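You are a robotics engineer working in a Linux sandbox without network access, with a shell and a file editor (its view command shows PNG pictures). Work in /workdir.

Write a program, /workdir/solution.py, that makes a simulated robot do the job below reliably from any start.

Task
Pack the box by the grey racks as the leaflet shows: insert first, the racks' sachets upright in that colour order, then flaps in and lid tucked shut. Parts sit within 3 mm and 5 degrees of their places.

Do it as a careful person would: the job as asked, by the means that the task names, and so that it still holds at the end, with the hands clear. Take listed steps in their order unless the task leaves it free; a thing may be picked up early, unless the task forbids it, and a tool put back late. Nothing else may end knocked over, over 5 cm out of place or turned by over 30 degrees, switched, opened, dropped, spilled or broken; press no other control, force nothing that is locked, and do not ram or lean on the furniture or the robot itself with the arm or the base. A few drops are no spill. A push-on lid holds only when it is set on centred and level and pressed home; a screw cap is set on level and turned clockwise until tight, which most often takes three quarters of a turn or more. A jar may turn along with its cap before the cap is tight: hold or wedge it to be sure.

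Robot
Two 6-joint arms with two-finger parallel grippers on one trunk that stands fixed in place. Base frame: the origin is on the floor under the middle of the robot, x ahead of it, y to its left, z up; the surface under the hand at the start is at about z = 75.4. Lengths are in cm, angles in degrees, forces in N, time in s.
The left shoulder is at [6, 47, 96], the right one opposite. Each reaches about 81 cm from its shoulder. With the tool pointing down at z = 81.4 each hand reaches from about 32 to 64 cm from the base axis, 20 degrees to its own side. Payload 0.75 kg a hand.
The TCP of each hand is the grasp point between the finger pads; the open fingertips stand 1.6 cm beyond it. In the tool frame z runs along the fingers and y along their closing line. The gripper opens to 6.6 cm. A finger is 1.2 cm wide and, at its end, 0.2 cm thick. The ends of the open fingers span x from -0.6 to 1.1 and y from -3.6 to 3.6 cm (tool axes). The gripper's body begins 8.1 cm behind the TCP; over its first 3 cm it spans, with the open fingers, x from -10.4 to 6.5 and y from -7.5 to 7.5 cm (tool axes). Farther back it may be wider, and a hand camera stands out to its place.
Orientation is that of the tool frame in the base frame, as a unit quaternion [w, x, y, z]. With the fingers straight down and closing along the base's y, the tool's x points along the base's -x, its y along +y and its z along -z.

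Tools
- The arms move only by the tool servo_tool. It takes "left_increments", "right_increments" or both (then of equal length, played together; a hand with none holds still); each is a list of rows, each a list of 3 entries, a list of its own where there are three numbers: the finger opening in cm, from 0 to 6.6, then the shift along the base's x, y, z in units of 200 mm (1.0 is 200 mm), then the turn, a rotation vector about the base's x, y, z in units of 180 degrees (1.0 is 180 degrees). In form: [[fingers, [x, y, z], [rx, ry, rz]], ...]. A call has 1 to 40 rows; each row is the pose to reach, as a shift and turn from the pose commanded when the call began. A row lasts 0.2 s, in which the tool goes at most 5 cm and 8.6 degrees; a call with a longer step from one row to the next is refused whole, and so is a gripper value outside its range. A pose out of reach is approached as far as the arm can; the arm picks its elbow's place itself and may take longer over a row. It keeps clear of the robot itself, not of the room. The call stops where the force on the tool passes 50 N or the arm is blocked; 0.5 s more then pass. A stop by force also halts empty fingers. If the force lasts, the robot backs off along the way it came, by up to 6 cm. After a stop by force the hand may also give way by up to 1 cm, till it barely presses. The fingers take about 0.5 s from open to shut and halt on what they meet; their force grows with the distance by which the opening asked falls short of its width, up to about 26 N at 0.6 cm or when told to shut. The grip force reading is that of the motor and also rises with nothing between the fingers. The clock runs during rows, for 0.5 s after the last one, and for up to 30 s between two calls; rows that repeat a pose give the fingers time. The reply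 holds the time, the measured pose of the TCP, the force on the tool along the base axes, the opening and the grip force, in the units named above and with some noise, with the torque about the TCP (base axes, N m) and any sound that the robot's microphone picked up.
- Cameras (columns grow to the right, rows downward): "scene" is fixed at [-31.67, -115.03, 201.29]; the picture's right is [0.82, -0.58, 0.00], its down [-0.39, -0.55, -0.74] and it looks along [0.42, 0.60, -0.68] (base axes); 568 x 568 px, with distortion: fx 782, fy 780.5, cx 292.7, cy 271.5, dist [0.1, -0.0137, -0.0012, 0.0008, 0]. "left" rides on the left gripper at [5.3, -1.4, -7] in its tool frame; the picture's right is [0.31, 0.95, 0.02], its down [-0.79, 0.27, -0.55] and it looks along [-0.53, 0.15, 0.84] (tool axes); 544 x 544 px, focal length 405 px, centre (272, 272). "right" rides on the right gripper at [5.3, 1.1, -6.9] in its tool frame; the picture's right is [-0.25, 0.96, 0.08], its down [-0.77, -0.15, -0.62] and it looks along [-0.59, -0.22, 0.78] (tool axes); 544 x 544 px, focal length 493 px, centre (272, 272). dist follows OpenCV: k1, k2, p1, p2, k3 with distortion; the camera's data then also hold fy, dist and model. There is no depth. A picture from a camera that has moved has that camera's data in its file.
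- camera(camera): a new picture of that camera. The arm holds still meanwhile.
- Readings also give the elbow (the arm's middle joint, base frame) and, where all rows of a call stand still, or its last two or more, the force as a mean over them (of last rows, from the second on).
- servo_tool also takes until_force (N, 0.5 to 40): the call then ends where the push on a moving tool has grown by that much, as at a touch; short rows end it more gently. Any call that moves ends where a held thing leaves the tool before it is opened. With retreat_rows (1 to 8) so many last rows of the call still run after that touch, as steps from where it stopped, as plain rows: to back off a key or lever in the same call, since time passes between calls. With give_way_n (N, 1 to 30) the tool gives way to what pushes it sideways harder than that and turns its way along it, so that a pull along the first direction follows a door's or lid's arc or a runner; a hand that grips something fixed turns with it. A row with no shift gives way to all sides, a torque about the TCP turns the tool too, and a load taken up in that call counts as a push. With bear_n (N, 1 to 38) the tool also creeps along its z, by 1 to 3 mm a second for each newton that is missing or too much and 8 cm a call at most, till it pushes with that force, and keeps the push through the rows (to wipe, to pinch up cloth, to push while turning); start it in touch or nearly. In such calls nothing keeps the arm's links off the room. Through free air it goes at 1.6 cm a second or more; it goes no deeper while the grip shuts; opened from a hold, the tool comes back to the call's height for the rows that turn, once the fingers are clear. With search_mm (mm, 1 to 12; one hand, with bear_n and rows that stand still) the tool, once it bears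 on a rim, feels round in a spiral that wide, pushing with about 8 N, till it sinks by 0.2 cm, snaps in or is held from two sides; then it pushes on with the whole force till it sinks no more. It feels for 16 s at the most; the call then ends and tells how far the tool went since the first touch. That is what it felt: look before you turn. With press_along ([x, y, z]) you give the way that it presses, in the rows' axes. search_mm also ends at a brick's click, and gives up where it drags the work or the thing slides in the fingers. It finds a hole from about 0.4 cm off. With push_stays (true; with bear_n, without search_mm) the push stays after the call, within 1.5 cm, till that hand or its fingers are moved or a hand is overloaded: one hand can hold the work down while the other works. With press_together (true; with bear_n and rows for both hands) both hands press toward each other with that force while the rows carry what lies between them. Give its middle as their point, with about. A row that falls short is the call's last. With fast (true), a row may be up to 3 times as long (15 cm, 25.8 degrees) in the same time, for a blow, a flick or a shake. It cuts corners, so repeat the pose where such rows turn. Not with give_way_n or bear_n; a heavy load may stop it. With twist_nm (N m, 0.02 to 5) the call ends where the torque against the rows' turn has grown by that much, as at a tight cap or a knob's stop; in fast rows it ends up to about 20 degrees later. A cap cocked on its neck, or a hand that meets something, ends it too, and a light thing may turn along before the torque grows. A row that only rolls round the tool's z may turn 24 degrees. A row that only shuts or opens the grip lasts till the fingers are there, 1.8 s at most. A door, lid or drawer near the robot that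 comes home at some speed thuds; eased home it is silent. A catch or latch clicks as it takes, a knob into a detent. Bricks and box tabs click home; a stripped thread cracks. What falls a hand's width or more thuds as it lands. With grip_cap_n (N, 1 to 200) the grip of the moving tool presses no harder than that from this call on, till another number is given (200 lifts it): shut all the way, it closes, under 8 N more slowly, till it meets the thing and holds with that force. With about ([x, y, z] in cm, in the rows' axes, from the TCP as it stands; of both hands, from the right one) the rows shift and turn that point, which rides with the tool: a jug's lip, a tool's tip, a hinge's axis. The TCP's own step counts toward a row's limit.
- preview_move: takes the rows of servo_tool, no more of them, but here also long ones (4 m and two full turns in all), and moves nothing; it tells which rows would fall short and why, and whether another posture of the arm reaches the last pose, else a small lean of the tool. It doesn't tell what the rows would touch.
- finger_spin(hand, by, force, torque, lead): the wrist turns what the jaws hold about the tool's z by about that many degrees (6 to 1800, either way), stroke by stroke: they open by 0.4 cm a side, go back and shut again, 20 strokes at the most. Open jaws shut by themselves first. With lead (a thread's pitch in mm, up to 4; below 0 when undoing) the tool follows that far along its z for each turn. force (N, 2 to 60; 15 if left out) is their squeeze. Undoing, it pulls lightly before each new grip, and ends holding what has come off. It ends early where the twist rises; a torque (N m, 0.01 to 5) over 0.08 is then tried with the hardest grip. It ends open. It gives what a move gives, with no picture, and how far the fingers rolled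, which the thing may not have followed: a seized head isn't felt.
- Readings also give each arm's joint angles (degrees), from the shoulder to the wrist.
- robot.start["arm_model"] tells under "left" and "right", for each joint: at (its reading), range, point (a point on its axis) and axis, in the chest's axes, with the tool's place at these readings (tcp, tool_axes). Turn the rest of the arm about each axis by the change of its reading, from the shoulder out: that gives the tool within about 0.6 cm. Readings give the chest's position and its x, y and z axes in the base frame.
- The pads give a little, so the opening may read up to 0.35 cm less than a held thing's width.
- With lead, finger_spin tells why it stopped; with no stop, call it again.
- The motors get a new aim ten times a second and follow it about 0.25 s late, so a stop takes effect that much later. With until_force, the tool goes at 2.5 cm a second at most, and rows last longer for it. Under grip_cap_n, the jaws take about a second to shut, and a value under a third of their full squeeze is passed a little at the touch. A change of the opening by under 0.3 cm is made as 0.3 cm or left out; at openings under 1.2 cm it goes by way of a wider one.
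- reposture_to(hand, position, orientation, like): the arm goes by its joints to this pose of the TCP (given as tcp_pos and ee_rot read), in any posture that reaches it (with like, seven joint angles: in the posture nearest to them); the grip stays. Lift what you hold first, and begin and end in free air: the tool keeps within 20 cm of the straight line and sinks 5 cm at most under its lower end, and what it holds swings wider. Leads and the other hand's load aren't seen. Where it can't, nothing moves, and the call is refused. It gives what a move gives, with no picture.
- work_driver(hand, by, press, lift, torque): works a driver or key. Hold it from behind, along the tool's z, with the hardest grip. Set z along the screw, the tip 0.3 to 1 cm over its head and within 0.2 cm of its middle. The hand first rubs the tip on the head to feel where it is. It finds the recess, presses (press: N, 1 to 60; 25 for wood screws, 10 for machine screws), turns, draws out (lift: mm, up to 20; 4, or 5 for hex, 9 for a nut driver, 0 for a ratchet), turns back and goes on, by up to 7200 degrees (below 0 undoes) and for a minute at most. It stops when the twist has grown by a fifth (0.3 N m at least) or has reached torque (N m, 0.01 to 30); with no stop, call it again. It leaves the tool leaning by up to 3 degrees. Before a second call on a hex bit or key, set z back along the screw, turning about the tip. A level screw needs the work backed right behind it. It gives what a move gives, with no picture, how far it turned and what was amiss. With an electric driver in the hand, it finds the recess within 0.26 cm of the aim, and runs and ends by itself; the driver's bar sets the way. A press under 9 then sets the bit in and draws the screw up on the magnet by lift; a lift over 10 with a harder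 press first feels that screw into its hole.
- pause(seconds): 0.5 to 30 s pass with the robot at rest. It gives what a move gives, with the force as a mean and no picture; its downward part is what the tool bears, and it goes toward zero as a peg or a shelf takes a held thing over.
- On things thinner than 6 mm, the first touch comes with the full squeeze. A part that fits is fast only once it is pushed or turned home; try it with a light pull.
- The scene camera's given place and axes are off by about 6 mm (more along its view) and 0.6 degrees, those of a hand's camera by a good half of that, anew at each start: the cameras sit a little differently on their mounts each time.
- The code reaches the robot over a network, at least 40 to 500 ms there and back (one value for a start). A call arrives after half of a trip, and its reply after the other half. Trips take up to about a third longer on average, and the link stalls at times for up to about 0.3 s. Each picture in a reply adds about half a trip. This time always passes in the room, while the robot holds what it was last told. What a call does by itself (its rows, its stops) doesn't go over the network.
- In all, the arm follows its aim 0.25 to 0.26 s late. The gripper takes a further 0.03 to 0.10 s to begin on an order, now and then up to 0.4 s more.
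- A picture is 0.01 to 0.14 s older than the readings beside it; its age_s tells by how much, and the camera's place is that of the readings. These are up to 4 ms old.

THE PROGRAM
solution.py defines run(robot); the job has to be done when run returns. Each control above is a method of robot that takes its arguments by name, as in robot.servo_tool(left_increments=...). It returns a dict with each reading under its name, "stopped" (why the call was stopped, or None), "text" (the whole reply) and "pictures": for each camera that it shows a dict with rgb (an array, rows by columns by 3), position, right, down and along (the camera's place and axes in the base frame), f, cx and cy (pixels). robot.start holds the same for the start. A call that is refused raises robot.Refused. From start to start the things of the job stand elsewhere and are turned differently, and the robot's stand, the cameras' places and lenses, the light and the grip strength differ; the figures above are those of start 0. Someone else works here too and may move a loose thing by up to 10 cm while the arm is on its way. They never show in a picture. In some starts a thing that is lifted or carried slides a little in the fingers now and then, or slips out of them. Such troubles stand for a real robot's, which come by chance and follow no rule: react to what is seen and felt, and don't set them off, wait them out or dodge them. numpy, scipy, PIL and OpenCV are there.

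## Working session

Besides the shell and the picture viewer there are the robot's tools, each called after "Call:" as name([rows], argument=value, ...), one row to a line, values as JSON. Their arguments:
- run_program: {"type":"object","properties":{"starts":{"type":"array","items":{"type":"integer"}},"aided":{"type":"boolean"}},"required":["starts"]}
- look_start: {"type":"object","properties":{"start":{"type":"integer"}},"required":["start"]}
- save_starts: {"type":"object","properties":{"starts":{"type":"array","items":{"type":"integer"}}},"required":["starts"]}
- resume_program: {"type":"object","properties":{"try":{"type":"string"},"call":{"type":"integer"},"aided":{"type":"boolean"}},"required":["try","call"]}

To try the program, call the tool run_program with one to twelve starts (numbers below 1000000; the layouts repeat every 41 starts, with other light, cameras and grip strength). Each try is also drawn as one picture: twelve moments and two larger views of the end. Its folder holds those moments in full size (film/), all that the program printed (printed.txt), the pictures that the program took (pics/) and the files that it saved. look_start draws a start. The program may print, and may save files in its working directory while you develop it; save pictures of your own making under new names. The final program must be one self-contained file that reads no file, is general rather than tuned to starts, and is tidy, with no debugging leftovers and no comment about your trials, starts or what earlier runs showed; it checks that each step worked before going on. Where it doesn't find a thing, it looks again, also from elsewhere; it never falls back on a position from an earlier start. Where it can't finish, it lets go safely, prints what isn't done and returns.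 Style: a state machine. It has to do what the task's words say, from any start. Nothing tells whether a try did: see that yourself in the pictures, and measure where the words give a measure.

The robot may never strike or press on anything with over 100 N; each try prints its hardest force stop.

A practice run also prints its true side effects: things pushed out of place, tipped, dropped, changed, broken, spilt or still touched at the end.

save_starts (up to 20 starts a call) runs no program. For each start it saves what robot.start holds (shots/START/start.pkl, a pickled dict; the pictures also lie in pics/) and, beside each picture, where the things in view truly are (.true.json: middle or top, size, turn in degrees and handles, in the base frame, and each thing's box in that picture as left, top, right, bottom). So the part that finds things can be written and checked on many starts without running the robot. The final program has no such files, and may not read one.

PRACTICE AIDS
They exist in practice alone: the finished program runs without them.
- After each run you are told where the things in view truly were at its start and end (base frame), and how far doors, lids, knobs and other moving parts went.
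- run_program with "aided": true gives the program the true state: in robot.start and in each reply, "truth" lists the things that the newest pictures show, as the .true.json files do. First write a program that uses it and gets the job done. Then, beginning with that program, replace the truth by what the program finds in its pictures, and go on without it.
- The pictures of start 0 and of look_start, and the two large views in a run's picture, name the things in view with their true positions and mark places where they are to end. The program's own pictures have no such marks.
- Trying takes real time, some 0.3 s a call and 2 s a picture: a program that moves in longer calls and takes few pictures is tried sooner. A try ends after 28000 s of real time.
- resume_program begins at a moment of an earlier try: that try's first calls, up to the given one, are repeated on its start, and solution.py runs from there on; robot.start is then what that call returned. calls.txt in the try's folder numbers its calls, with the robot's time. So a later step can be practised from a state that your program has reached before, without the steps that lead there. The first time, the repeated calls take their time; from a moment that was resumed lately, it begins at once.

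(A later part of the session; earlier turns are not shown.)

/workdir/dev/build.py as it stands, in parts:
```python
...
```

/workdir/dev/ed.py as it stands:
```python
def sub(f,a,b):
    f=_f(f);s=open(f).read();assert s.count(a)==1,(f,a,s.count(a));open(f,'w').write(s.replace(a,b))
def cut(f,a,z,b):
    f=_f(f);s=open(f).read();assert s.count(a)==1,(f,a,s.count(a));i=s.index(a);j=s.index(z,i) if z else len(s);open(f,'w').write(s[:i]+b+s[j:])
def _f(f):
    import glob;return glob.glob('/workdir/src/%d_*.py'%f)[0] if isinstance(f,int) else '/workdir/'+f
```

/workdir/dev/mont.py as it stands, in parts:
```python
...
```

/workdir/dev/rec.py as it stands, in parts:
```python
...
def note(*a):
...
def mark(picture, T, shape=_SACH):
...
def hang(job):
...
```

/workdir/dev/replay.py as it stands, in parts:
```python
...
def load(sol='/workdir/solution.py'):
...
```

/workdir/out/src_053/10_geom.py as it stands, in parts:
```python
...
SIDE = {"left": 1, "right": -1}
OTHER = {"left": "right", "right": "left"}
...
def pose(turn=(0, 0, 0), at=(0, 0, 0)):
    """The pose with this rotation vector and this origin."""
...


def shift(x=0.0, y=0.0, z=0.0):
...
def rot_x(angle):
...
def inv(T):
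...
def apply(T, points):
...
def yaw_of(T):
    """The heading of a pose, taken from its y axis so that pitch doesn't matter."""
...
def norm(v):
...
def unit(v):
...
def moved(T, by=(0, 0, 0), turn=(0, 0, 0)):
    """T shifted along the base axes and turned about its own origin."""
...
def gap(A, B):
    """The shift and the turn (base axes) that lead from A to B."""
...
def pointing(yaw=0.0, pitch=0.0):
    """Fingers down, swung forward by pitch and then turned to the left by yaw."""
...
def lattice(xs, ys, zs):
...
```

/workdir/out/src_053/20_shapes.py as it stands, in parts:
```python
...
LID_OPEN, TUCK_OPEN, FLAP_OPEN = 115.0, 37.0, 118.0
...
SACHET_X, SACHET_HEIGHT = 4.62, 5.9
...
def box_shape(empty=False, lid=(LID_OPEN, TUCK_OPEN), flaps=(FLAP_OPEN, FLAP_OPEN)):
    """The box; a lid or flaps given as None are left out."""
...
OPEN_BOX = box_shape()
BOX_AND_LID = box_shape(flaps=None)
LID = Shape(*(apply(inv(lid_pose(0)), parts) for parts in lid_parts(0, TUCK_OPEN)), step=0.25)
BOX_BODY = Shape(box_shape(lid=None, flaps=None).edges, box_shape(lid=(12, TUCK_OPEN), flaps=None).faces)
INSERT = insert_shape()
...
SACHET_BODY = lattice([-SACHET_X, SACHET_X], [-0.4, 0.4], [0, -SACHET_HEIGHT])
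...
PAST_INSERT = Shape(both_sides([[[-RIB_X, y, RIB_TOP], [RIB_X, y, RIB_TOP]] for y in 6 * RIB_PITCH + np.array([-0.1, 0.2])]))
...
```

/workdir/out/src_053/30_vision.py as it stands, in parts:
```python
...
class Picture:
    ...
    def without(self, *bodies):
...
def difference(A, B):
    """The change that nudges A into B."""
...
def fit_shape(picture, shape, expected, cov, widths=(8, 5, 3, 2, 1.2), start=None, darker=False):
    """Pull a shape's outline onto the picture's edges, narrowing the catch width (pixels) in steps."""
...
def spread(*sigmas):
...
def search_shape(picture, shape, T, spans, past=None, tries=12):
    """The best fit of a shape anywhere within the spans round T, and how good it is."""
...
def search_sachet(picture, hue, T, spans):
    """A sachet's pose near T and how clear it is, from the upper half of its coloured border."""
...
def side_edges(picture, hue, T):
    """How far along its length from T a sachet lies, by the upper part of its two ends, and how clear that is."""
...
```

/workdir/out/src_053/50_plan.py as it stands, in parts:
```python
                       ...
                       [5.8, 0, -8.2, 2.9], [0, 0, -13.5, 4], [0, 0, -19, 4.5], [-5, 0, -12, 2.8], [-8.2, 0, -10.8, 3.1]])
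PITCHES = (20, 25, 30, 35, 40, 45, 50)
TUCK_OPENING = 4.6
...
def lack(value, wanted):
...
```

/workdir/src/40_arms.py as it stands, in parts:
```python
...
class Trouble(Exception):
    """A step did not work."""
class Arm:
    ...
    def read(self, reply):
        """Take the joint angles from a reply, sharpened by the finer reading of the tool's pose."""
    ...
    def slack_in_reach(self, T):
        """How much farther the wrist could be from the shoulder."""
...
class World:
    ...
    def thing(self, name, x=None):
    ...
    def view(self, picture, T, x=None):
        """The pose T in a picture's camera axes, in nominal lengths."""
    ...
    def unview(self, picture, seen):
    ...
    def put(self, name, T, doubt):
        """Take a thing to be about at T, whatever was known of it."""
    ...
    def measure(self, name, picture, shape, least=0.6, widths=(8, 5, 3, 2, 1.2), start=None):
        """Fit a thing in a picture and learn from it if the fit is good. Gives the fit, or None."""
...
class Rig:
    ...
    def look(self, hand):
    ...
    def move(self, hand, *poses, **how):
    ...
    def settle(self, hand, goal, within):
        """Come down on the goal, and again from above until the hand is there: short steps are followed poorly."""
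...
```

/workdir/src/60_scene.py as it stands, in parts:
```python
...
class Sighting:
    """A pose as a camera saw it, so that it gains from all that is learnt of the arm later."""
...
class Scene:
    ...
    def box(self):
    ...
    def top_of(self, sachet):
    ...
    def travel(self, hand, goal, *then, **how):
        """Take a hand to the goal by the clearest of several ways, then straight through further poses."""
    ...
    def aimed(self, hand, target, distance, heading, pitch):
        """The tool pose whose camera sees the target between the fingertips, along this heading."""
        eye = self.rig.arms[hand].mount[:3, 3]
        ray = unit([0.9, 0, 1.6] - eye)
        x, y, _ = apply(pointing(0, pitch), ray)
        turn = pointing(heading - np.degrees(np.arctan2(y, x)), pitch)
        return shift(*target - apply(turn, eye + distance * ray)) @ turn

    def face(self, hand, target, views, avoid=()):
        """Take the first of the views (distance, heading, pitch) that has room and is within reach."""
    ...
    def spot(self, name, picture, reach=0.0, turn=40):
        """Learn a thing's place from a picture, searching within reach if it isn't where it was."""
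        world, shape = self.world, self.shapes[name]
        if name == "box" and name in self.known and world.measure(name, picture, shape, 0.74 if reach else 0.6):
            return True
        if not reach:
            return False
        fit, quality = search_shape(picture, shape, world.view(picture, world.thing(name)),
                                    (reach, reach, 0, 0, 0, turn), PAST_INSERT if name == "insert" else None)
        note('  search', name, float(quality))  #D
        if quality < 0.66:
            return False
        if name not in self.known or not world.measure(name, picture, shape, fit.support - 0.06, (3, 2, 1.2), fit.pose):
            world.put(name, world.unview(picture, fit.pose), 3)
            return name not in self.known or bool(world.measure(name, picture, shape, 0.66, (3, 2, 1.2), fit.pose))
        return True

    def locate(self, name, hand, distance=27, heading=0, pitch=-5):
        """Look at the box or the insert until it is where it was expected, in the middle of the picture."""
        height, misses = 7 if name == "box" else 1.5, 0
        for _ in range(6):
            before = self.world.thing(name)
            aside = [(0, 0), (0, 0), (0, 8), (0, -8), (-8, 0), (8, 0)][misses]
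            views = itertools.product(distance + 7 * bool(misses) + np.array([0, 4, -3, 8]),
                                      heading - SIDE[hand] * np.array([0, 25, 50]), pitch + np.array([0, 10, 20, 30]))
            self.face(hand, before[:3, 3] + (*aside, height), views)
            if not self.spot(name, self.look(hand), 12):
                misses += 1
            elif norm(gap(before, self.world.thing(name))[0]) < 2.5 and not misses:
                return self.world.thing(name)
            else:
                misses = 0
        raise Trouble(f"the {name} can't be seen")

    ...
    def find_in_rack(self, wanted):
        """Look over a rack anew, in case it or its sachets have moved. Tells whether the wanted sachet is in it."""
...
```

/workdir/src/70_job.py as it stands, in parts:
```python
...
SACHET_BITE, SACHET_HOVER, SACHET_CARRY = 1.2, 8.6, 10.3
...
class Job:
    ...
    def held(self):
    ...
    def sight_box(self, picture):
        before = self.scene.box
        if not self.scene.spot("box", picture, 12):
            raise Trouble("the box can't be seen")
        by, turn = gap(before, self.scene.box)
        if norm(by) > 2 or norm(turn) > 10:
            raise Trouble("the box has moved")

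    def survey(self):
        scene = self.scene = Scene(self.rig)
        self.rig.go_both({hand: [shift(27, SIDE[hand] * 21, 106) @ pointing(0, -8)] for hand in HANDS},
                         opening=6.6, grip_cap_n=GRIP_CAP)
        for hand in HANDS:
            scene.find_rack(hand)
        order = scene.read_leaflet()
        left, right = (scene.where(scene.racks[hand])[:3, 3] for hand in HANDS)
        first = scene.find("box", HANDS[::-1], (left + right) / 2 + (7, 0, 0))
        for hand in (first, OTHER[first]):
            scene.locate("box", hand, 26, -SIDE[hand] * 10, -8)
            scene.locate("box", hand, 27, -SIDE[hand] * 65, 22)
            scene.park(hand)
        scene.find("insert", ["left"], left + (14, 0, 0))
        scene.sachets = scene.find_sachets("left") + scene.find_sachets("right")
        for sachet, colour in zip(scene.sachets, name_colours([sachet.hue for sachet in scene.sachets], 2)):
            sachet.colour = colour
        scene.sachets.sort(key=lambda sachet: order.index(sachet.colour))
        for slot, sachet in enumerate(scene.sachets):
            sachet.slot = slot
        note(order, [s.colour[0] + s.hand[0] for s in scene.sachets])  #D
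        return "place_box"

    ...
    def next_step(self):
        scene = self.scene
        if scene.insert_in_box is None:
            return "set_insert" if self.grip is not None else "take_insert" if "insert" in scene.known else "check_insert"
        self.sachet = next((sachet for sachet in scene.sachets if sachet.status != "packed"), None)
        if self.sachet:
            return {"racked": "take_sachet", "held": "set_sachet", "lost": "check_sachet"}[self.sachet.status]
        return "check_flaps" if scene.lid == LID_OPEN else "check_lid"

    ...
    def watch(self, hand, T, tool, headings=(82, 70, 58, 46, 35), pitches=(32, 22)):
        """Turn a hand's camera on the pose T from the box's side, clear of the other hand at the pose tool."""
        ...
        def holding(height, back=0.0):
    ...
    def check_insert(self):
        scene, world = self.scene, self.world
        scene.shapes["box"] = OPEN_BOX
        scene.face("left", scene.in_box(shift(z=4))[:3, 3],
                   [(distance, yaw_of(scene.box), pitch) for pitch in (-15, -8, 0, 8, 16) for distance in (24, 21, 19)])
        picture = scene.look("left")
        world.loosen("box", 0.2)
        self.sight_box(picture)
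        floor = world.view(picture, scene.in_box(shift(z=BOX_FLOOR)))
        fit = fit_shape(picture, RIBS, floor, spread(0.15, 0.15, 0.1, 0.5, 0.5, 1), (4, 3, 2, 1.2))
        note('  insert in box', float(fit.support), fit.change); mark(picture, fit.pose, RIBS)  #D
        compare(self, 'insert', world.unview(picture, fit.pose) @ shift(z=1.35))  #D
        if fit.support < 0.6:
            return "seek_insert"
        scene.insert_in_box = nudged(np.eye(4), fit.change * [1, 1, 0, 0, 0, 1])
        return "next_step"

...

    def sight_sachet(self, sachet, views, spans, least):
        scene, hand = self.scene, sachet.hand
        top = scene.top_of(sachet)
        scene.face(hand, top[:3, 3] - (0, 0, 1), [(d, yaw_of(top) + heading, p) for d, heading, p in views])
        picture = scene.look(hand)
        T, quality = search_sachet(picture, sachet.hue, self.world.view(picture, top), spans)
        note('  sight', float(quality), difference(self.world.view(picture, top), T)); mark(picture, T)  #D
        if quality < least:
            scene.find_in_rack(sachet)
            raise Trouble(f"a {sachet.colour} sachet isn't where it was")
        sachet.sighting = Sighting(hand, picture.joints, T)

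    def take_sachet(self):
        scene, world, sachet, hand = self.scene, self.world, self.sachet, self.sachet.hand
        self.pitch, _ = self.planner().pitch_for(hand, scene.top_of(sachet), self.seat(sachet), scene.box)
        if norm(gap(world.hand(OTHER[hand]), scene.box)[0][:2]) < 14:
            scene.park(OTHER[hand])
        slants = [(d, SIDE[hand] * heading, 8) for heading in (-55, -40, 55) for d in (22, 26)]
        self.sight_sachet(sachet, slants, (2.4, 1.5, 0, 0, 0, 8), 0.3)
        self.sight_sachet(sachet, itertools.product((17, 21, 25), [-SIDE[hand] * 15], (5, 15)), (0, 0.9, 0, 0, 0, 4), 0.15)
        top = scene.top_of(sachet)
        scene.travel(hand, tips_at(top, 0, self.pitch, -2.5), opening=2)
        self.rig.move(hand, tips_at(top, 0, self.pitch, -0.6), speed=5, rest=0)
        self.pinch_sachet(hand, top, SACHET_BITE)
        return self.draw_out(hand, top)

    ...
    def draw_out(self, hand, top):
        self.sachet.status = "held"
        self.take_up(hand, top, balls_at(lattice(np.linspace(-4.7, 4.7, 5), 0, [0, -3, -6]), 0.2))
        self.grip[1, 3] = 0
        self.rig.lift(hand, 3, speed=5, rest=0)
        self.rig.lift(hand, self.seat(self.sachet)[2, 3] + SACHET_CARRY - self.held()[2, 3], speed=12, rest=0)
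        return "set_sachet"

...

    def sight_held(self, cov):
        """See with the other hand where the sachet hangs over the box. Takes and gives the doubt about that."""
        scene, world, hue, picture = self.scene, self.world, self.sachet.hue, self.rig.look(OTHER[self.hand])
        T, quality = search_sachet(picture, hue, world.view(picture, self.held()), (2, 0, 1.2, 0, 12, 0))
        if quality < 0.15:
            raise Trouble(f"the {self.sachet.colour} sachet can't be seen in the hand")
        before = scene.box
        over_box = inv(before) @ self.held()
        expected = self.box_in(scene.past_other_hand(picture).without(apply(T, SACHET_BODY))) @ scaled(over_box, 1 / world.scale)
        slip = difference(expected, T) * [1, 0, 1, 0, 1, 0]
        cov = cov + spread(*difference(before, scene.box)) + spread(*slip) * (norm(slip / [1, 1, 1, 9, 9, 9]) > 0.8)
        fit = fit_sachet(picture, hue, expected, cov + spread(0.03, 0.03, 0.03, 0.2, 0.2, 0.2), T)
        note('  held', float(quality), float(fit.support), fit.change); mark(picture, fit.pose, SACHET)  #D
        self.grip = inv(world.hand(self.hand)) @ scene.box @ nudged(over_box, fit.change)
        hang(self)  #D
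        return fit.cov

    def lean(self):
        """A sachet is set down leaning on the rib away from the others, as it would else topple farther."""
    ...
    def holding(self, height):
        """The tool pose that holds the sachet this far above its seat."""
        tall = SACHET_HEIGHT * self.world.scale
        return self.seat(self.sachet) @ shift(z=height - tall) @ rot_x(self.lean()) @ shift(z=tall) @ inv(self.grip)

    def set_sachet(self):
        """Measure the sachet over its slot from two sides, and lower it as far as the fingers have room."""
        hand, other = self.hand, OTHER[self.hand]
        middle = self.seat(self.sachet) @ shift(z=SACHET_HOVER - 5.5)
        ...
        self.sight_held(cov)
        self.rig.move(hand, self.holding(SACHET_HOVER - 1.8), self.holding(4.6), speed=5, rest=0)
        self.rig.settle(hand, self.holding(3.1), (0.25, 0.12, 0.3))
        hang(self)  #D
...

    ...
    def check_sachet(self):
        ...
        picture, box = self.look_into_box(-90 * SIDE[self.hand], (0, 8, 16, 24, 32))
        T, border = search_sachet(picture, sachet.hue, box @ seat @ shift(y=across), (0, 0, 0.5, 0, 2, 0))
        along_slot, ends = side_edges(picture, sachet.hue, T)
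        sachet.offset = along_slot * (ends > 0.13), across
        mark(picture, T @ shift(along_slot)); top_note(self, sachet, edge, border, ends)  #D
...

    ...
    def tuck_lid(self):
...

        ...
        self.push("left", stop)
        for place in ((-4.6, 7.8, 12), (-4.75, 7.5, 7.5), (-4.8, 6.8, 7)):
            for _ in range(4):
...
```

```bash
cd /workdir && cp -r src out/src_054 && cat > /tmp/e1.py <<'E'
exec(open('/workdir/dev/ed.py').read())
cut(60,'''        """The tool pose whose camera sees the target between the fingertips''','''        x, y, _ = apply(pointing(0, pitch), ray)''',
'''        """The tool pose whose camera sees the target between the fingers, along this heading."""
        mount, midline = self.rig.arms[hand].mount, lattice(0.9, 0, np.arange(1.6, -3, -0.1))
        eye, (_, down, ahead) = mount[:3, 3], apply(inv(mount), midline).T
        ray = unit(midline[np.argmax(down > -0.13 * ahead)] - eye)
''')
cut(60,'''        """Learn a thing's place from a picture, searching''','''    def locate(''',
'''        """Learn a thing's place from a picture, searching within reach if it has moved. Gives the shape that fits."""
        world, shape = self.world, self.shapes[name]
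        if name == "box" and name in self.known:
            if world.measure(name, picture, shape, 0.74 if reach else 0.6):
                return shape
            if self.lid == LID_OPEN and world.measure(name, picture, BARE_BOX, 0.74):
                return BARE_BOX
        if not reach:
            return None
        fit, quality = search_shape(picture, shape, world.view(picture, world.thing(name)),
                                    (reach, reach, 0, 0, 0, turn), PAST_INSERT if name == "insert" else None)
        note('  search', name, float(quality))  #D
        if quality < 0.66:
            return None
        if name not in self.known or not world.measure(name, picture, shape, fit.support - 0.06, (3, 2, 1.2), fit.pose):
            world.put(name, world.unview(picture, fit.pose), 3)
            if name in self.known and not world.measure(name, picture, shape, 0.66, (3, 2, 1.2), fit.pose):
                return None
        return shape

''')
sub(20,'''BOX_AND_LID = box_shape(flaps=None)
''','''BOX_AND_LID = box_shape(flaps=None)
BARE_BOX = box_shape(lid=None, flaps=None)
''')
cut(70,'''        before = self.scene.box
        if not self.scene.spot("box", picture, 12):''','''    def survey(''',
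'''        before, shape = self.scene.box, self.scene.spot("box", picture, 12)
        if not shape:
            raise Trouble("the box can't be seen")
        by, turn = gap(before, self.scene.box)
        if norm(by) > 2 or norm(turn) > 10:
            raise Trouble("the box has moved")
        return shape

''')
cut(70,'''        self.sight_box(picture)
        return fit_shape(picture, OPEN_BOX''','''    def sight_held(''',
'''        shape, doubt = self.sight_box(picture), spread(0.1, 0.1, 0.08, 0.25, 0.25, 0.3)
        return fit_shape(picture, shape, self.world.view(picture, self.scene.box), doubt, (3, 2, 1.2)).pose

''')
cut(70,'''    def sight_sachet(''','''    def take_sachet(''',
'''    def sight_sachet(self, sachet, views, spans, least):
        """Look at a sachet in its rack until it is about where it was expected."""
        scene, hand = self.scene, sachet.hand
        for _ in range(3):
            top = scene.top_of(sachet)
            scene.face(hand, top[:3, 3] - (0, 0, 1), [(d, yaw_of(top) + heading, p) for d, heading, p in views])
            picture = scene.look(hand)
            expected = self.world.view(picture, top)
            T, quality = search_sachet(picture, sachet.hue, expected, spans)
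            note('  sight', float(quality), difference(expected, T)); mark(picture, T)  #D
            if quality < least:
                break
            sachet.sighting = Sighting(hand, picture.joints, T)
            if (np.abs(difference(expected, T)[:2]) < 0.7 * np.array(spans[:2]) + 0.1).all():
                return
        scene.find_in_rack(sachet)
        raise Trouble(f"a {sachet.colour} sachet isn't where it was")

''')
sub(70,'''        self.sight_sachet(sachet, itertools.product((17, 21, 25), [-SIDE[hand] * 15], (5, 15)), (0, 0.9, 0, 0, 0, 4), 0.15)
''','''        edgewise = [(d, -SIDE[hand] * 15, pitch) for d in (17, 21, 25) for pitch in (5, 15)]
        self.sight_sachet(sachet, edgewise, (0, 0.9, 0, 0, 0, 4), 0.15)
''')
sub(70,'''        """See with the other hand where the sachet hangs over the box. Takes and gives the doubt about that."""''',
'''        """See with the other hand where the sachet hangs over the box, given the doubt about that. Gives the fit."""''')
sub(70,'''        hang(self)  #D
        return fit.cov
''','''        hang(self)  #D
        return fit
''')
cut(70,'''        """The tool pose that holds the sachet this far above its seat."""''','''        self.rig.move(hand, self.holding(SACHET_HOVER - 1.8)''',
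'''        """The tool pose that holds the sachet this far above its seat, a little askew if the arm's reach demands it."""
        seat, tall, arm = self.seat(self.sachet), SACHET_HEIGHT * self.world.scale, self.rig.arms[self.hand]
        tool = shift(z=-tall) @ rot_x(self.lean()) @ shift(z=tall) @ inv(self.grip)
        skew = min(range(-6, 7), key=lambda yaw: 1e-3 * abs(yaw)
                   + lack(arm.slack_in_reach(seat @ pose((0, 0, yaw), (0, 0, height)) @ tool), 1.1))
        return seat @ pose((0, 0, skew), (0, 0, height)) @ tool

    def aim_sachet(self):
        """Measure the sachet over its slot from two sides, and anew if it hung far from where it was thought."""
        hand, other, before = self.hand, OTHER[self.hand], self.grip
        middle = self.seat(self.sachet) @ shift(z=SACHET_HOVER - 5.5)
        self.watch(other, middle, self.holding(SACHET_HOVER), (48, 55, 40, 62), (27, 35))
        self.sight_box(self.scene.look(other).without(apply(self.world.view_now(other, self.held()), SACHET_BODY))) if False else None
        self.scene.travel(hand, self.holding(SACHET_CARRY), speed=12)
        self.rig.settle(hand, self.holding(SACHET_HOVER), (0.6, 0.6, 0.5))
        about_pinch = np.eye(6)
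        about_pinch[1, 3] = -np.radians(SACHET_BITE)
        first = self.sight_held(about_pinch @ spread(0.4, 0.2, 0.3, 5, 3, 5) @ about_pinch.T)
        self.watch(other, middle, self.holding(SACHET_HOVER))
        second = self.sight_held(first.cov)
        sure = min(first.support, second.support) > 0.65 and norm(second.change[3:]) < 3
        if (sure and norm(gap(before, self.grip)[0]) < 0.8) or self.visits["aim_sachet", self.sachet] % 3 == 0:
            return "set_sachet"
        return "aim_sachet"

    def set_sachet(self):
        """Lower the sachet into its slot as far as the fingers have room."""
        hand = self.hand
'''.replace('''        self.sight_box(self.scene.look(other).without(apply(self.world.view_now(other, self.held()), SACHET_BODY))) if False else None
''',''))
sub(70,'''"held": "set_sachet"''','''"held": "aim_sachet"''')
sub(70,'''speed=12, rest=0)
        return "set_sachet"''','''speed=12, rest=0)
        return "aim_sachet"''')
sub(70,'''        T, border = search_sachet(picture, sachet.hue, box @ seat @ shift(y=across), (0, 0, 0.5, 0, 2, 0))
        along_slot, ends = side_edges(picture, sachet.hue, T)
''','''        T = box @ seat @ shift(y=across)
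        _, border = search_sachet(picture, sachet.hue, T, (0, 0, 0.2, 0, 0, 0))
        along_slot, ends = side_edges(picture, sachet.hue, T)
''')
E
python3 /tmp/e1.py; awk '/^def scan/,/^def edge_support/' src/30_vision.py | head -24; grep -n "def lattice" -A4 src/10_geom.py;  cat dev/rec.py | grep -n "^def \|^class "
```

```text
def scan(score, T, spans, step, turn_step):
    """Score all poses on a grid round T. Gives their changes from T and their scores, the best first."""
    ticks = [np.linspace(-span, span, 2 * int(np.ceil(span / size)) + 1)
             for span, size in zip(spans, [step] * 3 + [turn_step] * 3)]
    shifts, turns = (np.array(list(itertools.product(*part))) for part in (ticks[:3], ticks[3:]))
    offsets = (shifts @ T[:3, :3].T)[:, None]
    scores = np.array([score(T @ pose(turn), offsets) for turn in turns])
    turn, place = np.unravel_index(np.argsort(-scores, axis=None)[:3000], scores.shape)
    return np.hstack([shifts[place], turns[turn]]), scores[turn, place]


def line_score(picture, shape, unseen):
    """A score for scan: how well a shape's edges lie on the picture's lines."""
    def score(T, offsets):
        chosen = np.flatnonzero(~shape.hides(shape.points, inv(T)[:3, 3]))
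        chosen = chosen[::1 + len(chosen) // 90]
        points = apply(T, shape.points[chosen]) + offsets
        uv = picture.project(points)
        run = picture.project(points + 0.1 * shape.along[chosen] @ T[:3, :3].T) - uv
        direction = np.rint(np.arctan2(run[..., 1], run[..., 0]) * 8 / np.pi).astype(int) % 8
        found = np.take_along_axis(picture.at(picture.lines, uv), direction[..., None], -1)[..., 0]
        return np.where(picture.shows(uv), found, unseen).mean(1)
    return score

90:def lattice(xs, ys, zs):
91-    return np.array(list(itertools.product(*map(np.atleast_1d, (xs, ys, zs)))), float)
92-
93-
94-def read_pose(reply, hand):
5:class _Rec:
20:def note(*a):
23:def true_things(name, r=None):
27:def _m(self, name, picture, *a, **k):
36:def mark(picture, T, shape=_SACH):
39:def compare(job, name, T):
46:def _last(name):
48:def _true_box():
51:def _true_sachets():
58:def sachets(job):
60:def trace(job, tag):
65:def hang(job):
71:def top_note(job, s, *q):
74:def tell(job, hand):
78:def truly(job):
80:def _safe(f):
86:class _P(_pickle.Pickler):
92:class _U(_pickle.Unpickler):
95:def snapshot(job, state):
99:def _resume(robot):
102:def run(robot):
```

```bash
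cd /workdir && cat > /tmp/e2.py <<'E'
exec(open('/workdir/dev/ed.py').read())
sub(70,'''(48, 55, 40, 62), (27, 35))
''','''(48, 55, 40, 62), (27, 35))
        picture = self.scene.look(other)
        self.sight_box(picture.without(apply(self.world.view(picture, self.held()), SACHET_BODY)))
''')
sub(70,'((-4.6, 7.8, 12), (-4.75, 7.5, 7.5), (-4.8, 6.8, 7))','((-4.52, 7.8, 12), (-4.65, 7.5, 7.5), (-4.7, 6.8, 7))')
sub(50,'PITCHES = (20, 25, 30, 35, 40, 45, 50)','PITCHES = range(20, 60, 5)')
E
python3 /tmp/e2.py; python3 dev/build.py && python3 dev/lint.py; sed -n 86,125p dev/rec.py; python3 dev/plantest.py | grep -E "^(12|15|36|39|3|4) "
```

```text
[] 1980
class _P(_pickle.Pickler):
    def persistent_id(s, o):
        if o is _REC: return '_REC'
        for n in ('EMPTY_BOX', 'OPEN_BOX', 'BOX_AND_LID', 'BOX_BODY', 'INSERT'):
            if o is globals()[n]: return n
        if isinstance(o, type) and globals().get(o.__name__) is o and o is not Rotation: return o.__name__
class _U(_pickle.Unpickler):
    def persistent_load(s, n): return globals()[n]
_SNAPS = {}
def snapshot(job, state):
    f = _io.BytesIO(); _P(f).dump(job); _SNAPS[len(_REC.log) - 1] = (state, f.getvalue())
    if state != 'next_step': note('==', state, *([job.sachet.slot, job.sachet.hand] if job.sachet else []))
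_RESUME = None
def _resume(robot):
    job = _U(_io.BytesIO(_zl.decompress(_b64.b64decode(_RESUME[1])))).load(); job.run(_RESUME[0])
_run = _resume if _RESUME else run
def run(robot):
    global _REC
    _REC = _Rec(robot); t0 = _time.time(); c0 = _time.process_time()
    try: _run(_REC)
    except BaseException:
        note(_tb.format_exc()); print(_tb.format_exc()[-300:])
    finally:
        note('real', _time.time() - t0, 'cpu', _time.process_time() - c0)
        if not getattr(robot, 'replay', False) is True:
            _pickle.dump(_REC.log, open('log.pkl', 'wb')); _pickle.dump(_SNAPS, open('snaps.pkl', 'wb')); open('notes.txt', 'w').write('\n'.join(_REC.lines) + '\n')
3 (47 8 16)>(40 10 25) l p45 c2.5 sl2.1 room1.5 slide0.1
4 (51 3 24)>(47 3 10) l p45 c2.0 sl2.3 room2.0 slide0.1
12 (50 10 -7)>(43 11 25) l p55 c3.9 sl2.2 room0.8 slide0.2
15 (49 -7 -22)>(41 -8 -10) r p55 c3.8 sl2.1 room0.3 slide8.6
36 (52 -1 10)>(45 0 -0) r p50 c2.8 sl2.1 room1.5 slide0.1
39 (44 11 -2)>(39 11 25) l p50 c2.8 sl2.2 room1.3 slide0.1
```

Call:
run_program(starts=[82,86,135], aided=true)

```text
start 82: the program ran to its end; ended at 942 s after 562 calls; force stops 0; side effects: none; picture: runs/055_start82/film.png
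truly, at the start (base frame, cm): variety box middle [42.1, -5.0, 78.7], turned -96.0 degrees; slotted insert middle [48.4, 19.1, 76.7], turned 73.0 degrees; orange sachet middle [34.6, 16.8, 79.1]; orange sachet middle [32.5, -28.4, 79.1]; lemon sachet middle [35.6, 19.8, 79.1]; lemon sachet middle [31.4, -31.3, 79.1]; apple sachet middle [34.8, -22.6, 79.1]; apple sachet middle [33.7, -25.5, 79.1]; berry sachet middle [37.6, 25.7, 79.1]; berry sachet middle [35.9, -19.7, 79.1]; grape sachet middle [33.6, 13.9, 79.1]; grape sachet middle [37.5, 22.4, 79.1]; variety box left dust flap middle [43.1, 2.5, 83.1], turned to 118.0 degrees (shut 0.0, open 150.0); variety box right dust flap middle [41.5, -12.6, 83.1], turned to 118.0 degrees (shut 0.0, open 150.0); variety box tuck flap middle [51.3, -6.0, 92.4], turned to 62.0 degrees (shut 10.0, open 80.0); variety box lid middle [49.4, -5.8, 86.8], turned to 115.0 degrees (shut 0.0, open 115.0)
truly, at the end (base frame, cm): variety box middle [47.5, 7.6, 78.7], turned -95.0 degrees; slotted insert middle [47.3, 7.7, 76.9], turned 85.0 degrees; orange sachet middle [48.4, 13.2, 78.7]; orange sachet middle [48.3, 12.1, 78.7]; lemon sachet middle [48.2, 11.0, 78.7]; lemon sachet middle [47.9, 9.7, 78.6]; apple sachet middle [47.8, 8.2, 78.6]; apple sachet middle [47.8, 7.0, 78.7]; berry sachet middle [47.7, 5.9, 78.7]; berry sachet middle [47.6, 4.6, 78.7]; grape sachet middle [47.3, 2.0, 78.7]; grape sachet middle [47.4, 3.4, 78.7]; sachet rack middle [33.2, 21.2, 76.8], turned -129.0 degrees; leaflet middle [48.4, -34.2, 89.1], turned -90.0 degrees; sachet rack middle [33.7, -25.5, 76.8], turned -111.0 degrees; variety box tuck flap middle [42.5, 8.1, 81.2], turned to 10.0 degrees (shut 10.0, open 80.0)
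truly, parts that move: variety box left dust flap turns from 0 (shut) to 150 (open) degrees: 118 at the start, -0 to 120.7 on the way, 0.9 at the end; variety box right dust flap turns from 0 (shut) to 150 (open) degrees: 118 at the start, -0 to 118 on the way, 0.9 at the end; variety box tuck flap turns from 10 (shut) to 80 (open) degrees: 62 at the start, -9.9 to 74.8 on the way, 10 at the end; variety box lid turns from 0 (shut) to 115 (open) degrees: 115 at the start, -0 to 117.9 on the way, -0 at the end; rear open box tuck flap turns from 10 (shut) to 80 (open) degrees: 62 at the start, 62 to 62 on the way, 62 at the end
seek_sachet: a purple sachet is neither in its slot nor in its rack
seek_sachet: a purple sachet is neither in its slot nor in its rack
seek_sachet: a purple sachet is neither in its slot nor in its rack
The box is packed and shut.

start 86: the program ran to its end; ended at 504 s after 293 calls; force stops 0; side effects: none; picture: runs/055_start86/film.png
truly, at the start (base frame, cm): variety box middle [56.9, 6.3, 78.0], turned -102.0 degrees; slotted insert middle [59.7, 23.0, 76.0], turned -94.0 degrees; orange sachet middle [52.0, -24.3, 78.5]; orange sachet middle [45.0, 27.2, 78.5]; lemon sachet middle [48.8, -15.2, 78.5]; lemon sachet middle [50.4, -21.4, 78.5]; apple sachet middle [47.0, -12.4, 78.5]; apple sachet middle [47.1, 21.1, 78.5]; berry sachet middle [48.2, 18.1, 78.5]; berry sachet middle [45.6, 24.1, 78.5]; grape sachet middle [49.6, -18.3, 78.5]; grape sachet middle [43.4, 30.0, 78.5]; variety box right dust flap middle [55.4, -1.4, 82.6], turned to 118.0 degrees (shut 0.0, open 150.0); sachet rack middle [46.0, 24.2, 76.1], turned -70.0 degrees; sachet rack middle [49.6, -18.3, 76.1], turned -75.0 degrees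; variety box left dust flap middle [58.8, 13.9, 82.6], turned to 118.0 degrees (shut 0.0, open 150.0)
truly, at the end (base frame, cm): variety box middle [47.6, 3.3, 78.0], turned -80.0 degrees; slotted insert middle [47.5, 3.2, 76.2], turned -80.0 degrees; orange sachet middle [46.6, 7.8, 78.1]; orange sachet middle [46.3, 9.0, 78.1]; lemon sachet middle [48.8, -15.2, 78.5]; lemon sachet middle [46.9, 6.3, 78.0]; apple sachet middle [47.0, -12.4, 78.5]; apple sachet middle [47.1, 21.1, 78.5]; berry sachet middle [48.2, 18.1, 78.5]; berry sachet middle [45.6, 24.1, 78.5]; grape sachet middle [49.6, -18.3, 78.5]; grape sachet middle [43.4, 30.0, 78.5]; sachet rack middle [46.0, 24.2, 76.1], turned -70.0 degrees; variety box left dust flap middle [46.5, 11.1, 82.6], turned to 120.9 degrees (shut 0.0, open 150.0); sachet rack middle [49.6, -18.3, 76.1], turned -75.0 degrees; variety box right dust flap middle [49.3, -4.3, 82.6], turned to 118.0 degrees (shut 0.0, open 150.0)
truly, parts that move: variety box right dust flap turns from 0 (shut) to 150 (open) degrees: 118 at the start, 118 to 118 on the way, 118 at the end; variety box left dust flap turns from 0 (shut) to 150 (open) degrees: 118 at the start, 118 to 120.9 on the way, 120.9 at the end; variety box tuck flap turns from 10 (shut) to 80 (open) degrees: 62 at the start, 62 to 62 on the way, 62 at the end; variety box lid turns from 0 (shut) to 115 (open) degrees: 115 at the start, 115 to 116.1 on the way, 116.1 at the end; rear open box tuck flap turns from 10 (shut) to 80 (open) degrees: 62 at the start, 62 to 62 on the way, 62 at the end
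take_sachet: a yellow sachet isn't where it was
take_sachet: a yellow sachet isn't where it was
take_sachet: a yellow sachet isn't where it was
take_sachet: a yellow sachet isn't where it was
take_sachet: a yellow sachet isn't where it was
take_sachet: a yellow sachet isn't where it was
Not done: 7 of 10 sachets aren't packed; the lid isn't tucked shut.

start 135: the program ran to its end; ended at 354 s after 194 calls; force stops 0; side effects: none; picture: runs/055_start135/film.png
truly, at the start (base frame, cm): variety box middle [50.3, 9.6, 78.5], turned -97.0 degrees; slotted insert middle [55.7, 30.1, 76.6], turned -70.0 degrees; orange sachet middle [40.5, 30.6, 78.9]; orange sachet middle [44.3, -12.6, 78.9]; lemon sachet middle [43.6, -3.3, 78.9]; lemon sachet middle [39.9, 27.7, 78.9]; apple sachet middle [41.6, 36.5, 78.9]; apple sachet middle [45.8, -0.7, 78.9]; berry sachet middle [45.2, -6.7, 78.9]; berry sachet middle [44.4, -9.6, 78.9]; grape sachet middle [42.2, 39.4, 78.9]; grape sachet middle [41.0, 33.6, 78.9]; variety box left dust flap middle [51.4, 16.8, 82.7], turned to 118.0 degrees (shut 0.0, open 150.0); sachet rack middle [41.0, 33.6, 76.7], turned -101.0 degrees; variety box tuck flap middle [59.2, 8.5, 91.6], turned to 62.0 degrees (shut 10.0, open 80.0); variety box lid middle [57.4, 8.8, 86.3], turned to 115.0 degrees (shut 0.0, open 115.0)
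truly, at the end (base frame, cm): variety box middle [41.4, 10.2, 78.5], turned -65.0 degrees; slotted insert middle [41.4, 10.1, 76.8], turned -64.0 degrees; orange sachet middle [38.9, 15.3, 78.5]; orange sachet middle [39.3, 13.8, 78.5]; lemon sachet middle [43.6, -3.3, 78.9]; lemon sachet middle [39.9, 27.7, 78.9]; apple sachet middle [41.6, 36.5, 78.9]; apple sachet middle [45.8, -0.7, 78.9]; berry sachet middle [45.2, -6.7, 78.9]; berry sachet middle [44.4, -9.6, 78.9]; grape sachet middle [42.2, 39.4, 78.9]; grape sachet middle [41.0, 33.6, 78.9]; variety box left dust flap middle [38.5, 16.9, 82.7], turned to 118.0 degrees (shut 0.0, open 150.0); variety box lid middle [47.9, 13.3, 86.3], turned to 115.4 degrees (shut 0.0, open 115.0); variety box right dust flap middle [44.7, 3.8, 82.7], turned to 118.0 degrees (shut 0.0, open 150.0); variety box tuck flap middle [49.5, 14.1, 91.6], turned to 62.0 degrees (shut 10.0, open 80.0)
truly, parts that move: variety box left dust flap turns from 0 (shut) to 150 (open) degrees: 118 at the start, 118 to 118 on the way, 118 at the end; variety box tuck flap turns from 10 (shut) to 80 (open) degrees: 62 at the start, 62 to 62 on the way, 62 at the end; variety box lid turns from 0 (shut) to 115 (open) degrees: 115 at the start, 115 to 115.4 on the way, 115.4 at the end; variety box right dust flap turns from 0 (shut) to 150 (open) degrees: 118 at the start, 118 to 118 on the way, 118 at the end
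check_sachet: the right hand has no room for a view
check_sachet: the right hand has no room for a view
check_sachet: the right hand has no room for a view
check_sachet: the right hand has no room for a view
check_sachet: the right hand has no room for a view
check_sachet: the right hand has no room for a view
check_sachet: the right hand has no room for a view
Not done: 9 of 10 sachets aren't packed; the lid isn't tucked shut.
```

```bash
cd /workdir; for s in 82 86 135; do cp solution.py runs/055_start$s/; done; grep -h -E "TOP [89]|plan|TROUBLE" runs/055_start82/notes.txt | cut -c1-130; echo; grep -n -E "take_sachet 3" runs/055_start86/notes.txt | head -2; awk '/take_sachet 3/{f=1} f' runs/055_start86/notes.txt | head -16 | cut -c1-120; echo; grep -h -E "TOP|plan|pitch" runs/055_start135/notes.txt | cut -c1-130
```

```text
[33 53s]   plan right [35.  1.] -0.00
[347 547s]   TOP 8 [-0.   -0.22] q [0.24 0.36 0.1 ] true [-0.02 -0.03  3.32   nan] ins [-0.06 -0.13]
[378 594s]   TOP 9 [-0.    0.27] q [0.1  0.21 0.09] true [0.   0.15 3.32 6.24] ins [-0.06 -0.09]
[392 613s] TROUBLE a purple sachet is neither in its slot nor in its rack
[398 625s]   plan left [46.  6.] -0.00
[418 661s]   TOP 9 [-0.18  0.35] q [0.08 0.25 0.15] true [-0.1   0.14  3.32  7.17] ins [-0.06 -0.09]
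[426 674s] TROUBLE a purple sachet is neither in its slot nor in its rack
[432 683s]   plan left [35.  6.] -0.00
[451 717s]   TOP 9 [-0.    0.51] q [0.15 0.14 0.08] true [-0.4   0.14  3.32  7.17] ins [-0.06 -0.09]
[465 736s] TROUBLE a purple sachet is neither in its slot nor in its rack
[471 744s]   plan left [47.  8.] -0.00
[490 778s]   TOP 9 [-0.    0.53] q [0.15 0.21 0.12] true [-0.4   0.13  3.32  7.19] ins [-0.06 -0.09]

162:[181 296s] == take_sachet 3 right
194:[211 343s] == take_sachet 3 right
[181 296s] == take_sachet 3 right
[183 299s]   sight 0.00 [ -2.76  -1.77   0.     0.     0.   -11.  ]
[185 303s]   rack right 0.54
[187 305s]   rack right 0.64
[189 307s]   rack right 0.53
[191 310s]   rack right 0.65
[193 313s]   rack right 0.59
[195 315s]   rack right 0.56
[197 318s]   rack right 0.51
[199 320s]   rack right 0.71
[201 325s]   rack right 0.66 [-1.2 -0.   0.  -0.  -0.   0. ]
[201 325s]   sachet right 0 0.68 95.22
[201 325s]   sachet right 1 0.88 49.93
[201 325s]   sachet right 2 0.55 -82.57
[201 325s]   sachet right 3 0.20 -86.55
[201 325s]   sachet right 4 0.00 -146.50

[39 62s]   plan left [42. 10.] 25.00
[62 110s]   width 5.44 5.44 pitch 25
[90 152s]   pitch 20 width 0.24
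[110 182s]   TOP 0 [-0.12  0.02] q [0.56 0.36 0.22] true [-0.11  0.    3.21   nan] ins [-0.03  0.16]
[119 200s]   pitch 50 width 0.27
```

```bash
cd /workdir && cat dev/show.py | head -20; grep -E "sachet right|rack right" runs/055_start86/notes.txt | head -7; python3 dev/show.py 055_start86 4 380 37 183 185 201
```

```text
# show.py run cols size call... : hand pictures of the given calls, turned upright
import sys,pickle,glob,cv2,numpy as np
sys.path.insert(0,'/workdir/dev')
from mont import mont
d=sorted(glob.glob('/workdir/runs/'+sys.argv[1]+'*'))[0]
L=pickle.load(open(d+'/log.pkl','rb'));ims=[]
for c in sys.argv[4:]:
    c=int(c)
    while not L[c][2].get('pictures'): c+=1
    for n,p in L[c][2]['pictures'].items():
        im=np.ascontiguousarray(np.asarray(p['rgb'],np.uint8)[...,::-1])
        for j,m in enumerate(L[c][2].get('marks',[])):
            for u in m: cv2.circle(im,tuple(np.rint(u*8).astype(int).tolist()),7,[(0,255,0),(255,255,0),(255,0,255)][j%3],-1,cv2.LINE_AA,3)
        if n!='scene': im=np.ascontiguousarray(im[::-1,::-1])
        cv2.putText(im,f'{c} {n}',(5,25),0,0.8,(0,255,255),2);ims.append(im)
mont(ims,'/workdir/out/m.png',int(sys.argv[2]),int(sys.argv[3]))
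[5 5s]   rack right 0.72
[33 52s]   rack right 0.67 [-0.6 -0.   0.   0.   0.   5. ]
[33 52s]   sachet right 0 0.87 50.53
[33 52s]   sachet right 1 0.40 -67.94
[33 52s]   sachet right 2 0.73 48.66
[33 52s]   sachet right 3 0.80 26.17
[33 52s]   sachet right 4 0.22 25.18
```

View /workdir/out/m.png

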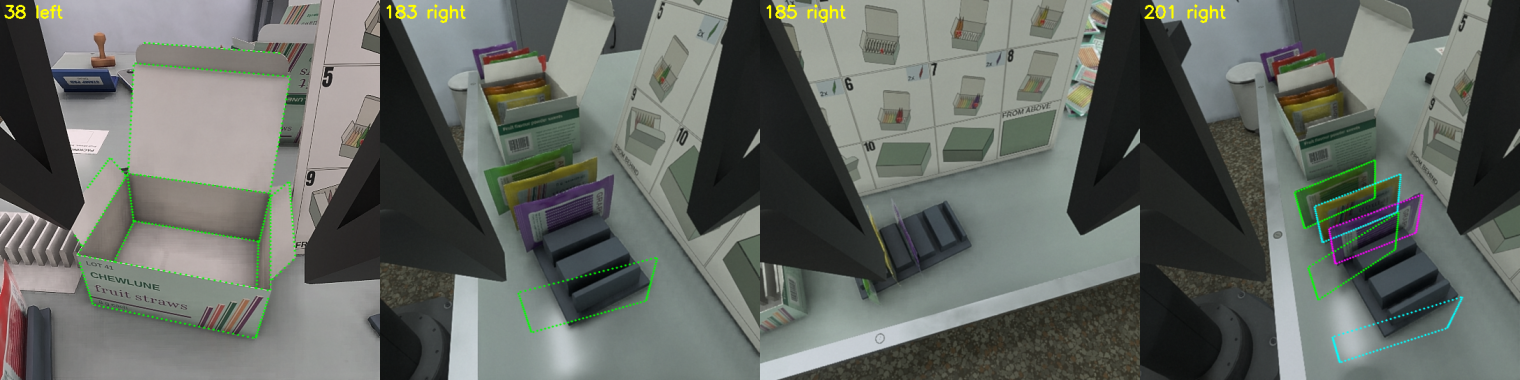

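```bash
cd /workdir && for r in runs/05[1-5]_*; do [ -f $r/notes.txt ] && echo -n "$(head -8 $r/notes.txt | grep -E ' rack (left|right) [0-9.]+$' | awk '{print $NF}' | tr '\n' ' ')| "; done; echo; python3 dev/show.py 055_start82 4 380 376 378 416 418
```

```text
0.85 0.95 | 0.83 0.57 0.54 0.72 | 0.80 0.64 0.50 0.80 | 0.87 0.92 | 0.60 0.90 0.40 0.40 0.66 0.42 0.46 | 0.77 0.64 0.53 0.92 | 0.71 0.86 | 0.93 0.55 0.45 0.74 | | 0.75 0.70 | 0.86 0.92 | 0.87 0.51 0.43 0.79 | 0.76 0.61 0.54 0.66 0.65 0.62 0.50 | 0.94 0.94 | 0.96 0.91 | 0.65 0.88 0.49 0.48 0.66 0.50 0.50 | 0.56 0.59 0.88 0.61 0.77 | 0.86 0.92 | 0.75 0.62 0.53 0.67 0.64 0.62 0.50 | 0.95 0.94 | 0.58 0.87 0.52 0.51 0.82 | 0.85 0.90 | 0.83 0.72 | 
```

View /workdir/out/m.png

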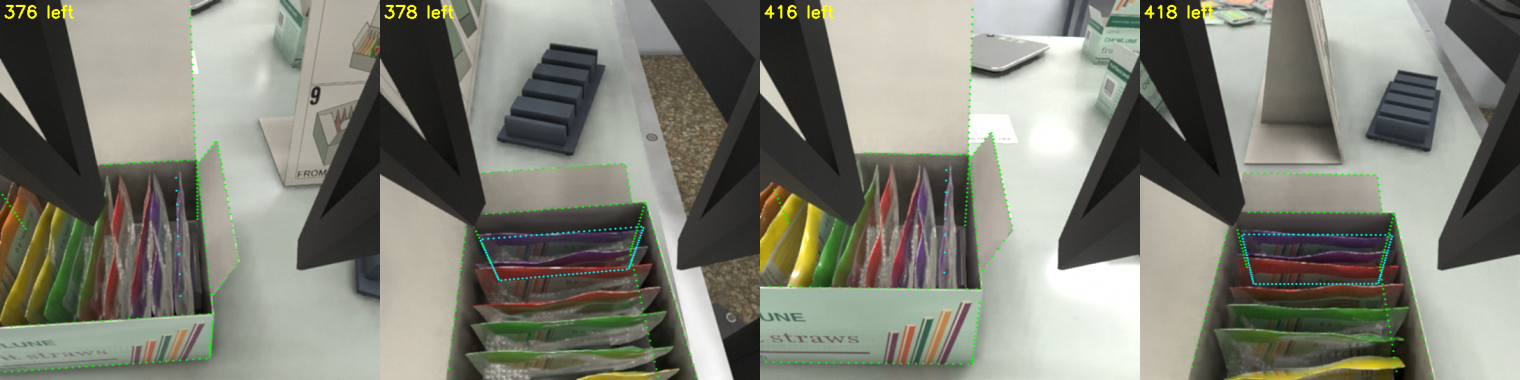

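```bash
cd /workdir && awk '/def white/,/def tint/' src/30_vision.py; awk '/^def hue_tolerance/,/^$/' src/30_vision.py; cat > dev/an27.py <<'E'
import pickle,glob,numpy as np,sys
for d in sorted(glob.glob('/workdir/runs/'+sys.argv[1])):
    try: L=pickle.load(open(d+'/log.pkl','rb'));S=pickle.load(open(d+'/snaps.pkl','rb'))
    except Exception: continue
    last={};out=[]
    for i,(n,k,r) in enumerate(L):
        st=[S[c][0] for c in sorted(S) if c<i][-1:] or ['']
        for t in r.get('truth',[]) or []:
            nm=t['name'];c=np.array(t.get('centre') or t.get('middle'))
            if nm not in('variety box','slotted insert','sachet rack','leaflet'): continue
            if nm=='sachet rack': nm+='L' if c[1]>5 else 'R'
            if nm in last and np.linalg.norm(c-last[nm][0])>1.5:
                sts={S[q][0] for q in S if last[nm][1]<=q<i}|{last[nm][2]}
                if not(nm=='variety box' and 'place_box' in sts) and not(nm=='slotted insert' and sts&{'take_insert','set_insert'}): out.append((nm,last[nm][1],i,st[0],np.round(c-last[nm][0],1).tolist()))
            last[nm]=(c,i,st[0])
    if out: print(d.split('/')[-1],out[:3])
E
python3 dev/an27.py '0[45]*'
```

```text
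    def white(self):
        """The colour of the picture's lighter half."""
        pixels = self.rgb[self.free > 0][::7]
        return np.median(pixels[pixels.sum(1) >= np.median(pixels.sum(1))], axis=0)

    @cached_property
    def hsv(self):
        return cv2.cvtColor(self.rgb / self.white, cv2.COLOR_RGB2HSV)

    @cached_property
    def vivid(self):
        _, saturation, value = cv2.split(self.hsv)
        return ramp(saturation, 0.15, 0.45) * ramp(saturation * value, 0.05, 0.15) * self.free

    @cached_property
    def dark(self):
        return ramp(self.hsv[..., 2], 0.6, 0.4) * (1 - self.vivid) * self.free

    def tone(self, hue, T):
        """How strongly each pixel has the very colour of the sachet at T, whatever its brightness."""
        chroma = np.log(self.rgb / self.white + 0.05)
        chroma -= chroma.mean(2, keepdims=True)
        uv = self.project(apply(T, SACHET_BORDER))
        own = np.float32(unit(self.at(self.tint(hue), uv) @ self.at(chroma, uv)))
        return np.maximum(chroma @ own - 1.5 * norm(np.cross(chroma, own)), 0)

    def tint(self, hue):
def hue_tolerance(hue):
    """Red, orange and yellow lie close together; green and purple have room."""
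    return (22, 9) if abs(wrap(hue - 25)) < 50 else (45, 22)

045_start18 [('variety box', 432, 433, 'fold_flaps', [1.0, 2.3, 0.0]), ('slotted insert', 432, 433, 'fold_flaps', [1.0, 2.3, 0.0]), ('variety box', 503, 504, 'tuck_lid', [1.5, -0.2, 0.8])]
045_start34 [('variety box', 417, 418, 'fold_flaps', [0.3, -3.3, 0.0]), ('slotted insert', 417, 418, 'fold_flaps', [0.3, -3.3, 0.0]), ('variety box', 435, 436, 'fold_flaps', [1.2, -3.3, 0.0])]
045_start36 [('slotted insert', 283, 284, 'place_box', [-0.1, 1.9, 0.0])]
045_start4 [('slotted insert', 387, 388, 'place_box', [1.3, 3.2, 0.0]), ('variety box', 462, 463, 'fold_flaps', [0.8, -2.9, 0.0]), ('slotted insert', 462, 463, 'fold_flaps', [0.7, -2.9, 0.0])]
045_start8 [('variety box', 413, 414, 'fold_flaps', [0.4, -3.4, 0.0]), ('slotted insert', 413, 414, 'fold_flaps', [0.4, -3.4, 0.0]), ('variety box', 470, 471, 'tuck_lid', [1.7, -0.2, 0.0])]
046_start45 [('variety box', 76, 77, 'lower_lid', [0.3, 1.8, 0.0])]
046_start49 [('variety box', 81, 82, 'tuck_lid', [3.4, 2.0, 0.0]), ('variety box', 86, 87, 'tuck_lid', [-1.6, -0.9, 0.1]), ('variety box', 87, 88, 'tuck_lid', [-1.7, 0.3, -0.1])]
046_start56 [('sachet rackL', 49, 50, 'place_box', [-2.4, 4.9, 0.0])]
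046_start75 [('variety box', 72, 73, 'lower_lid', [0.5, 2.3, 0.0]), ('variety box', 77, 78, 'check_lid', [0.4, 1.8, 0.0]), ('variety box', 83, 84, 'lower_lid', [-1.6, 0.5, 0.0])]
048_start46 [('variety box', 166, 167, 'recover', [2.0, 0.7, 0.0])]
048_start53 [('variety box', 132, 133, 'recover', [1.6, 0.4, 0.0]), ('variety box', 159, 160, 'recover', [1.4, 0.7, 0.0])]
048_start74 [('variety box', 137, 138, 'recover', [2.3, 1.2, -0.1]), ('variety box', 161, 162, 'recover', [1.4, 1.3, -0.3])]
048_start75 [('variety box', 105, 106, 'tuck_lid', [-1.7, -0.4, 1.7]), ('variety box', 108, 109, 'check_lid', [-3.0, 0.1, -0.4]), ('variety box', 117, 118, 'lower_lid', [0.7, 1.2, -0.8])]
048_start80 [('variety box', 106, 107, 'recover', [2.2, 0.8, 0.0]), ('variety box', 133, 134, 'recover', [3.9, 1.0, 0.0]), ('variety box', 163, 164, 'recover', [3.5, 0.7, 0.0])]
051_start53 [('variety box', 133, 134, 'tuck_lid', [-1.0, -1.2, 0.0])]
051_start74 [('variety box', 72, 73, 'lower_lid', [-1.2, -0.9, 0.0]), ('variety box', 78, 79, 'lower_lid', [2.3, 1.0, 1.8]), ('variety box', 79, 80, 'lower_lid', [-0.4, 0.1, -1.8])]
051_start75 [('variety box', 100, 101, 'tuck_lid', [-1.5, -0.9, -0.2])]
053_start97 [('slotted insert', 132, 133, 'place_box', [0.4, 4.9, 0.3]), ('sachet rackL', 113, 135, 'place_box', [0.7, 4.9, 0.0])]
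055_start82 [('slotted insert', 407, 408, 'place_box', [10.6, 4.8, 0.1]), ('slotted insert', 440, 441, 'place_box', [-11.5, 0.6, 0.2]), ('sachet rackL', 440, 441, 'place_box', [-2.4, 1.4, 0.0])]
```

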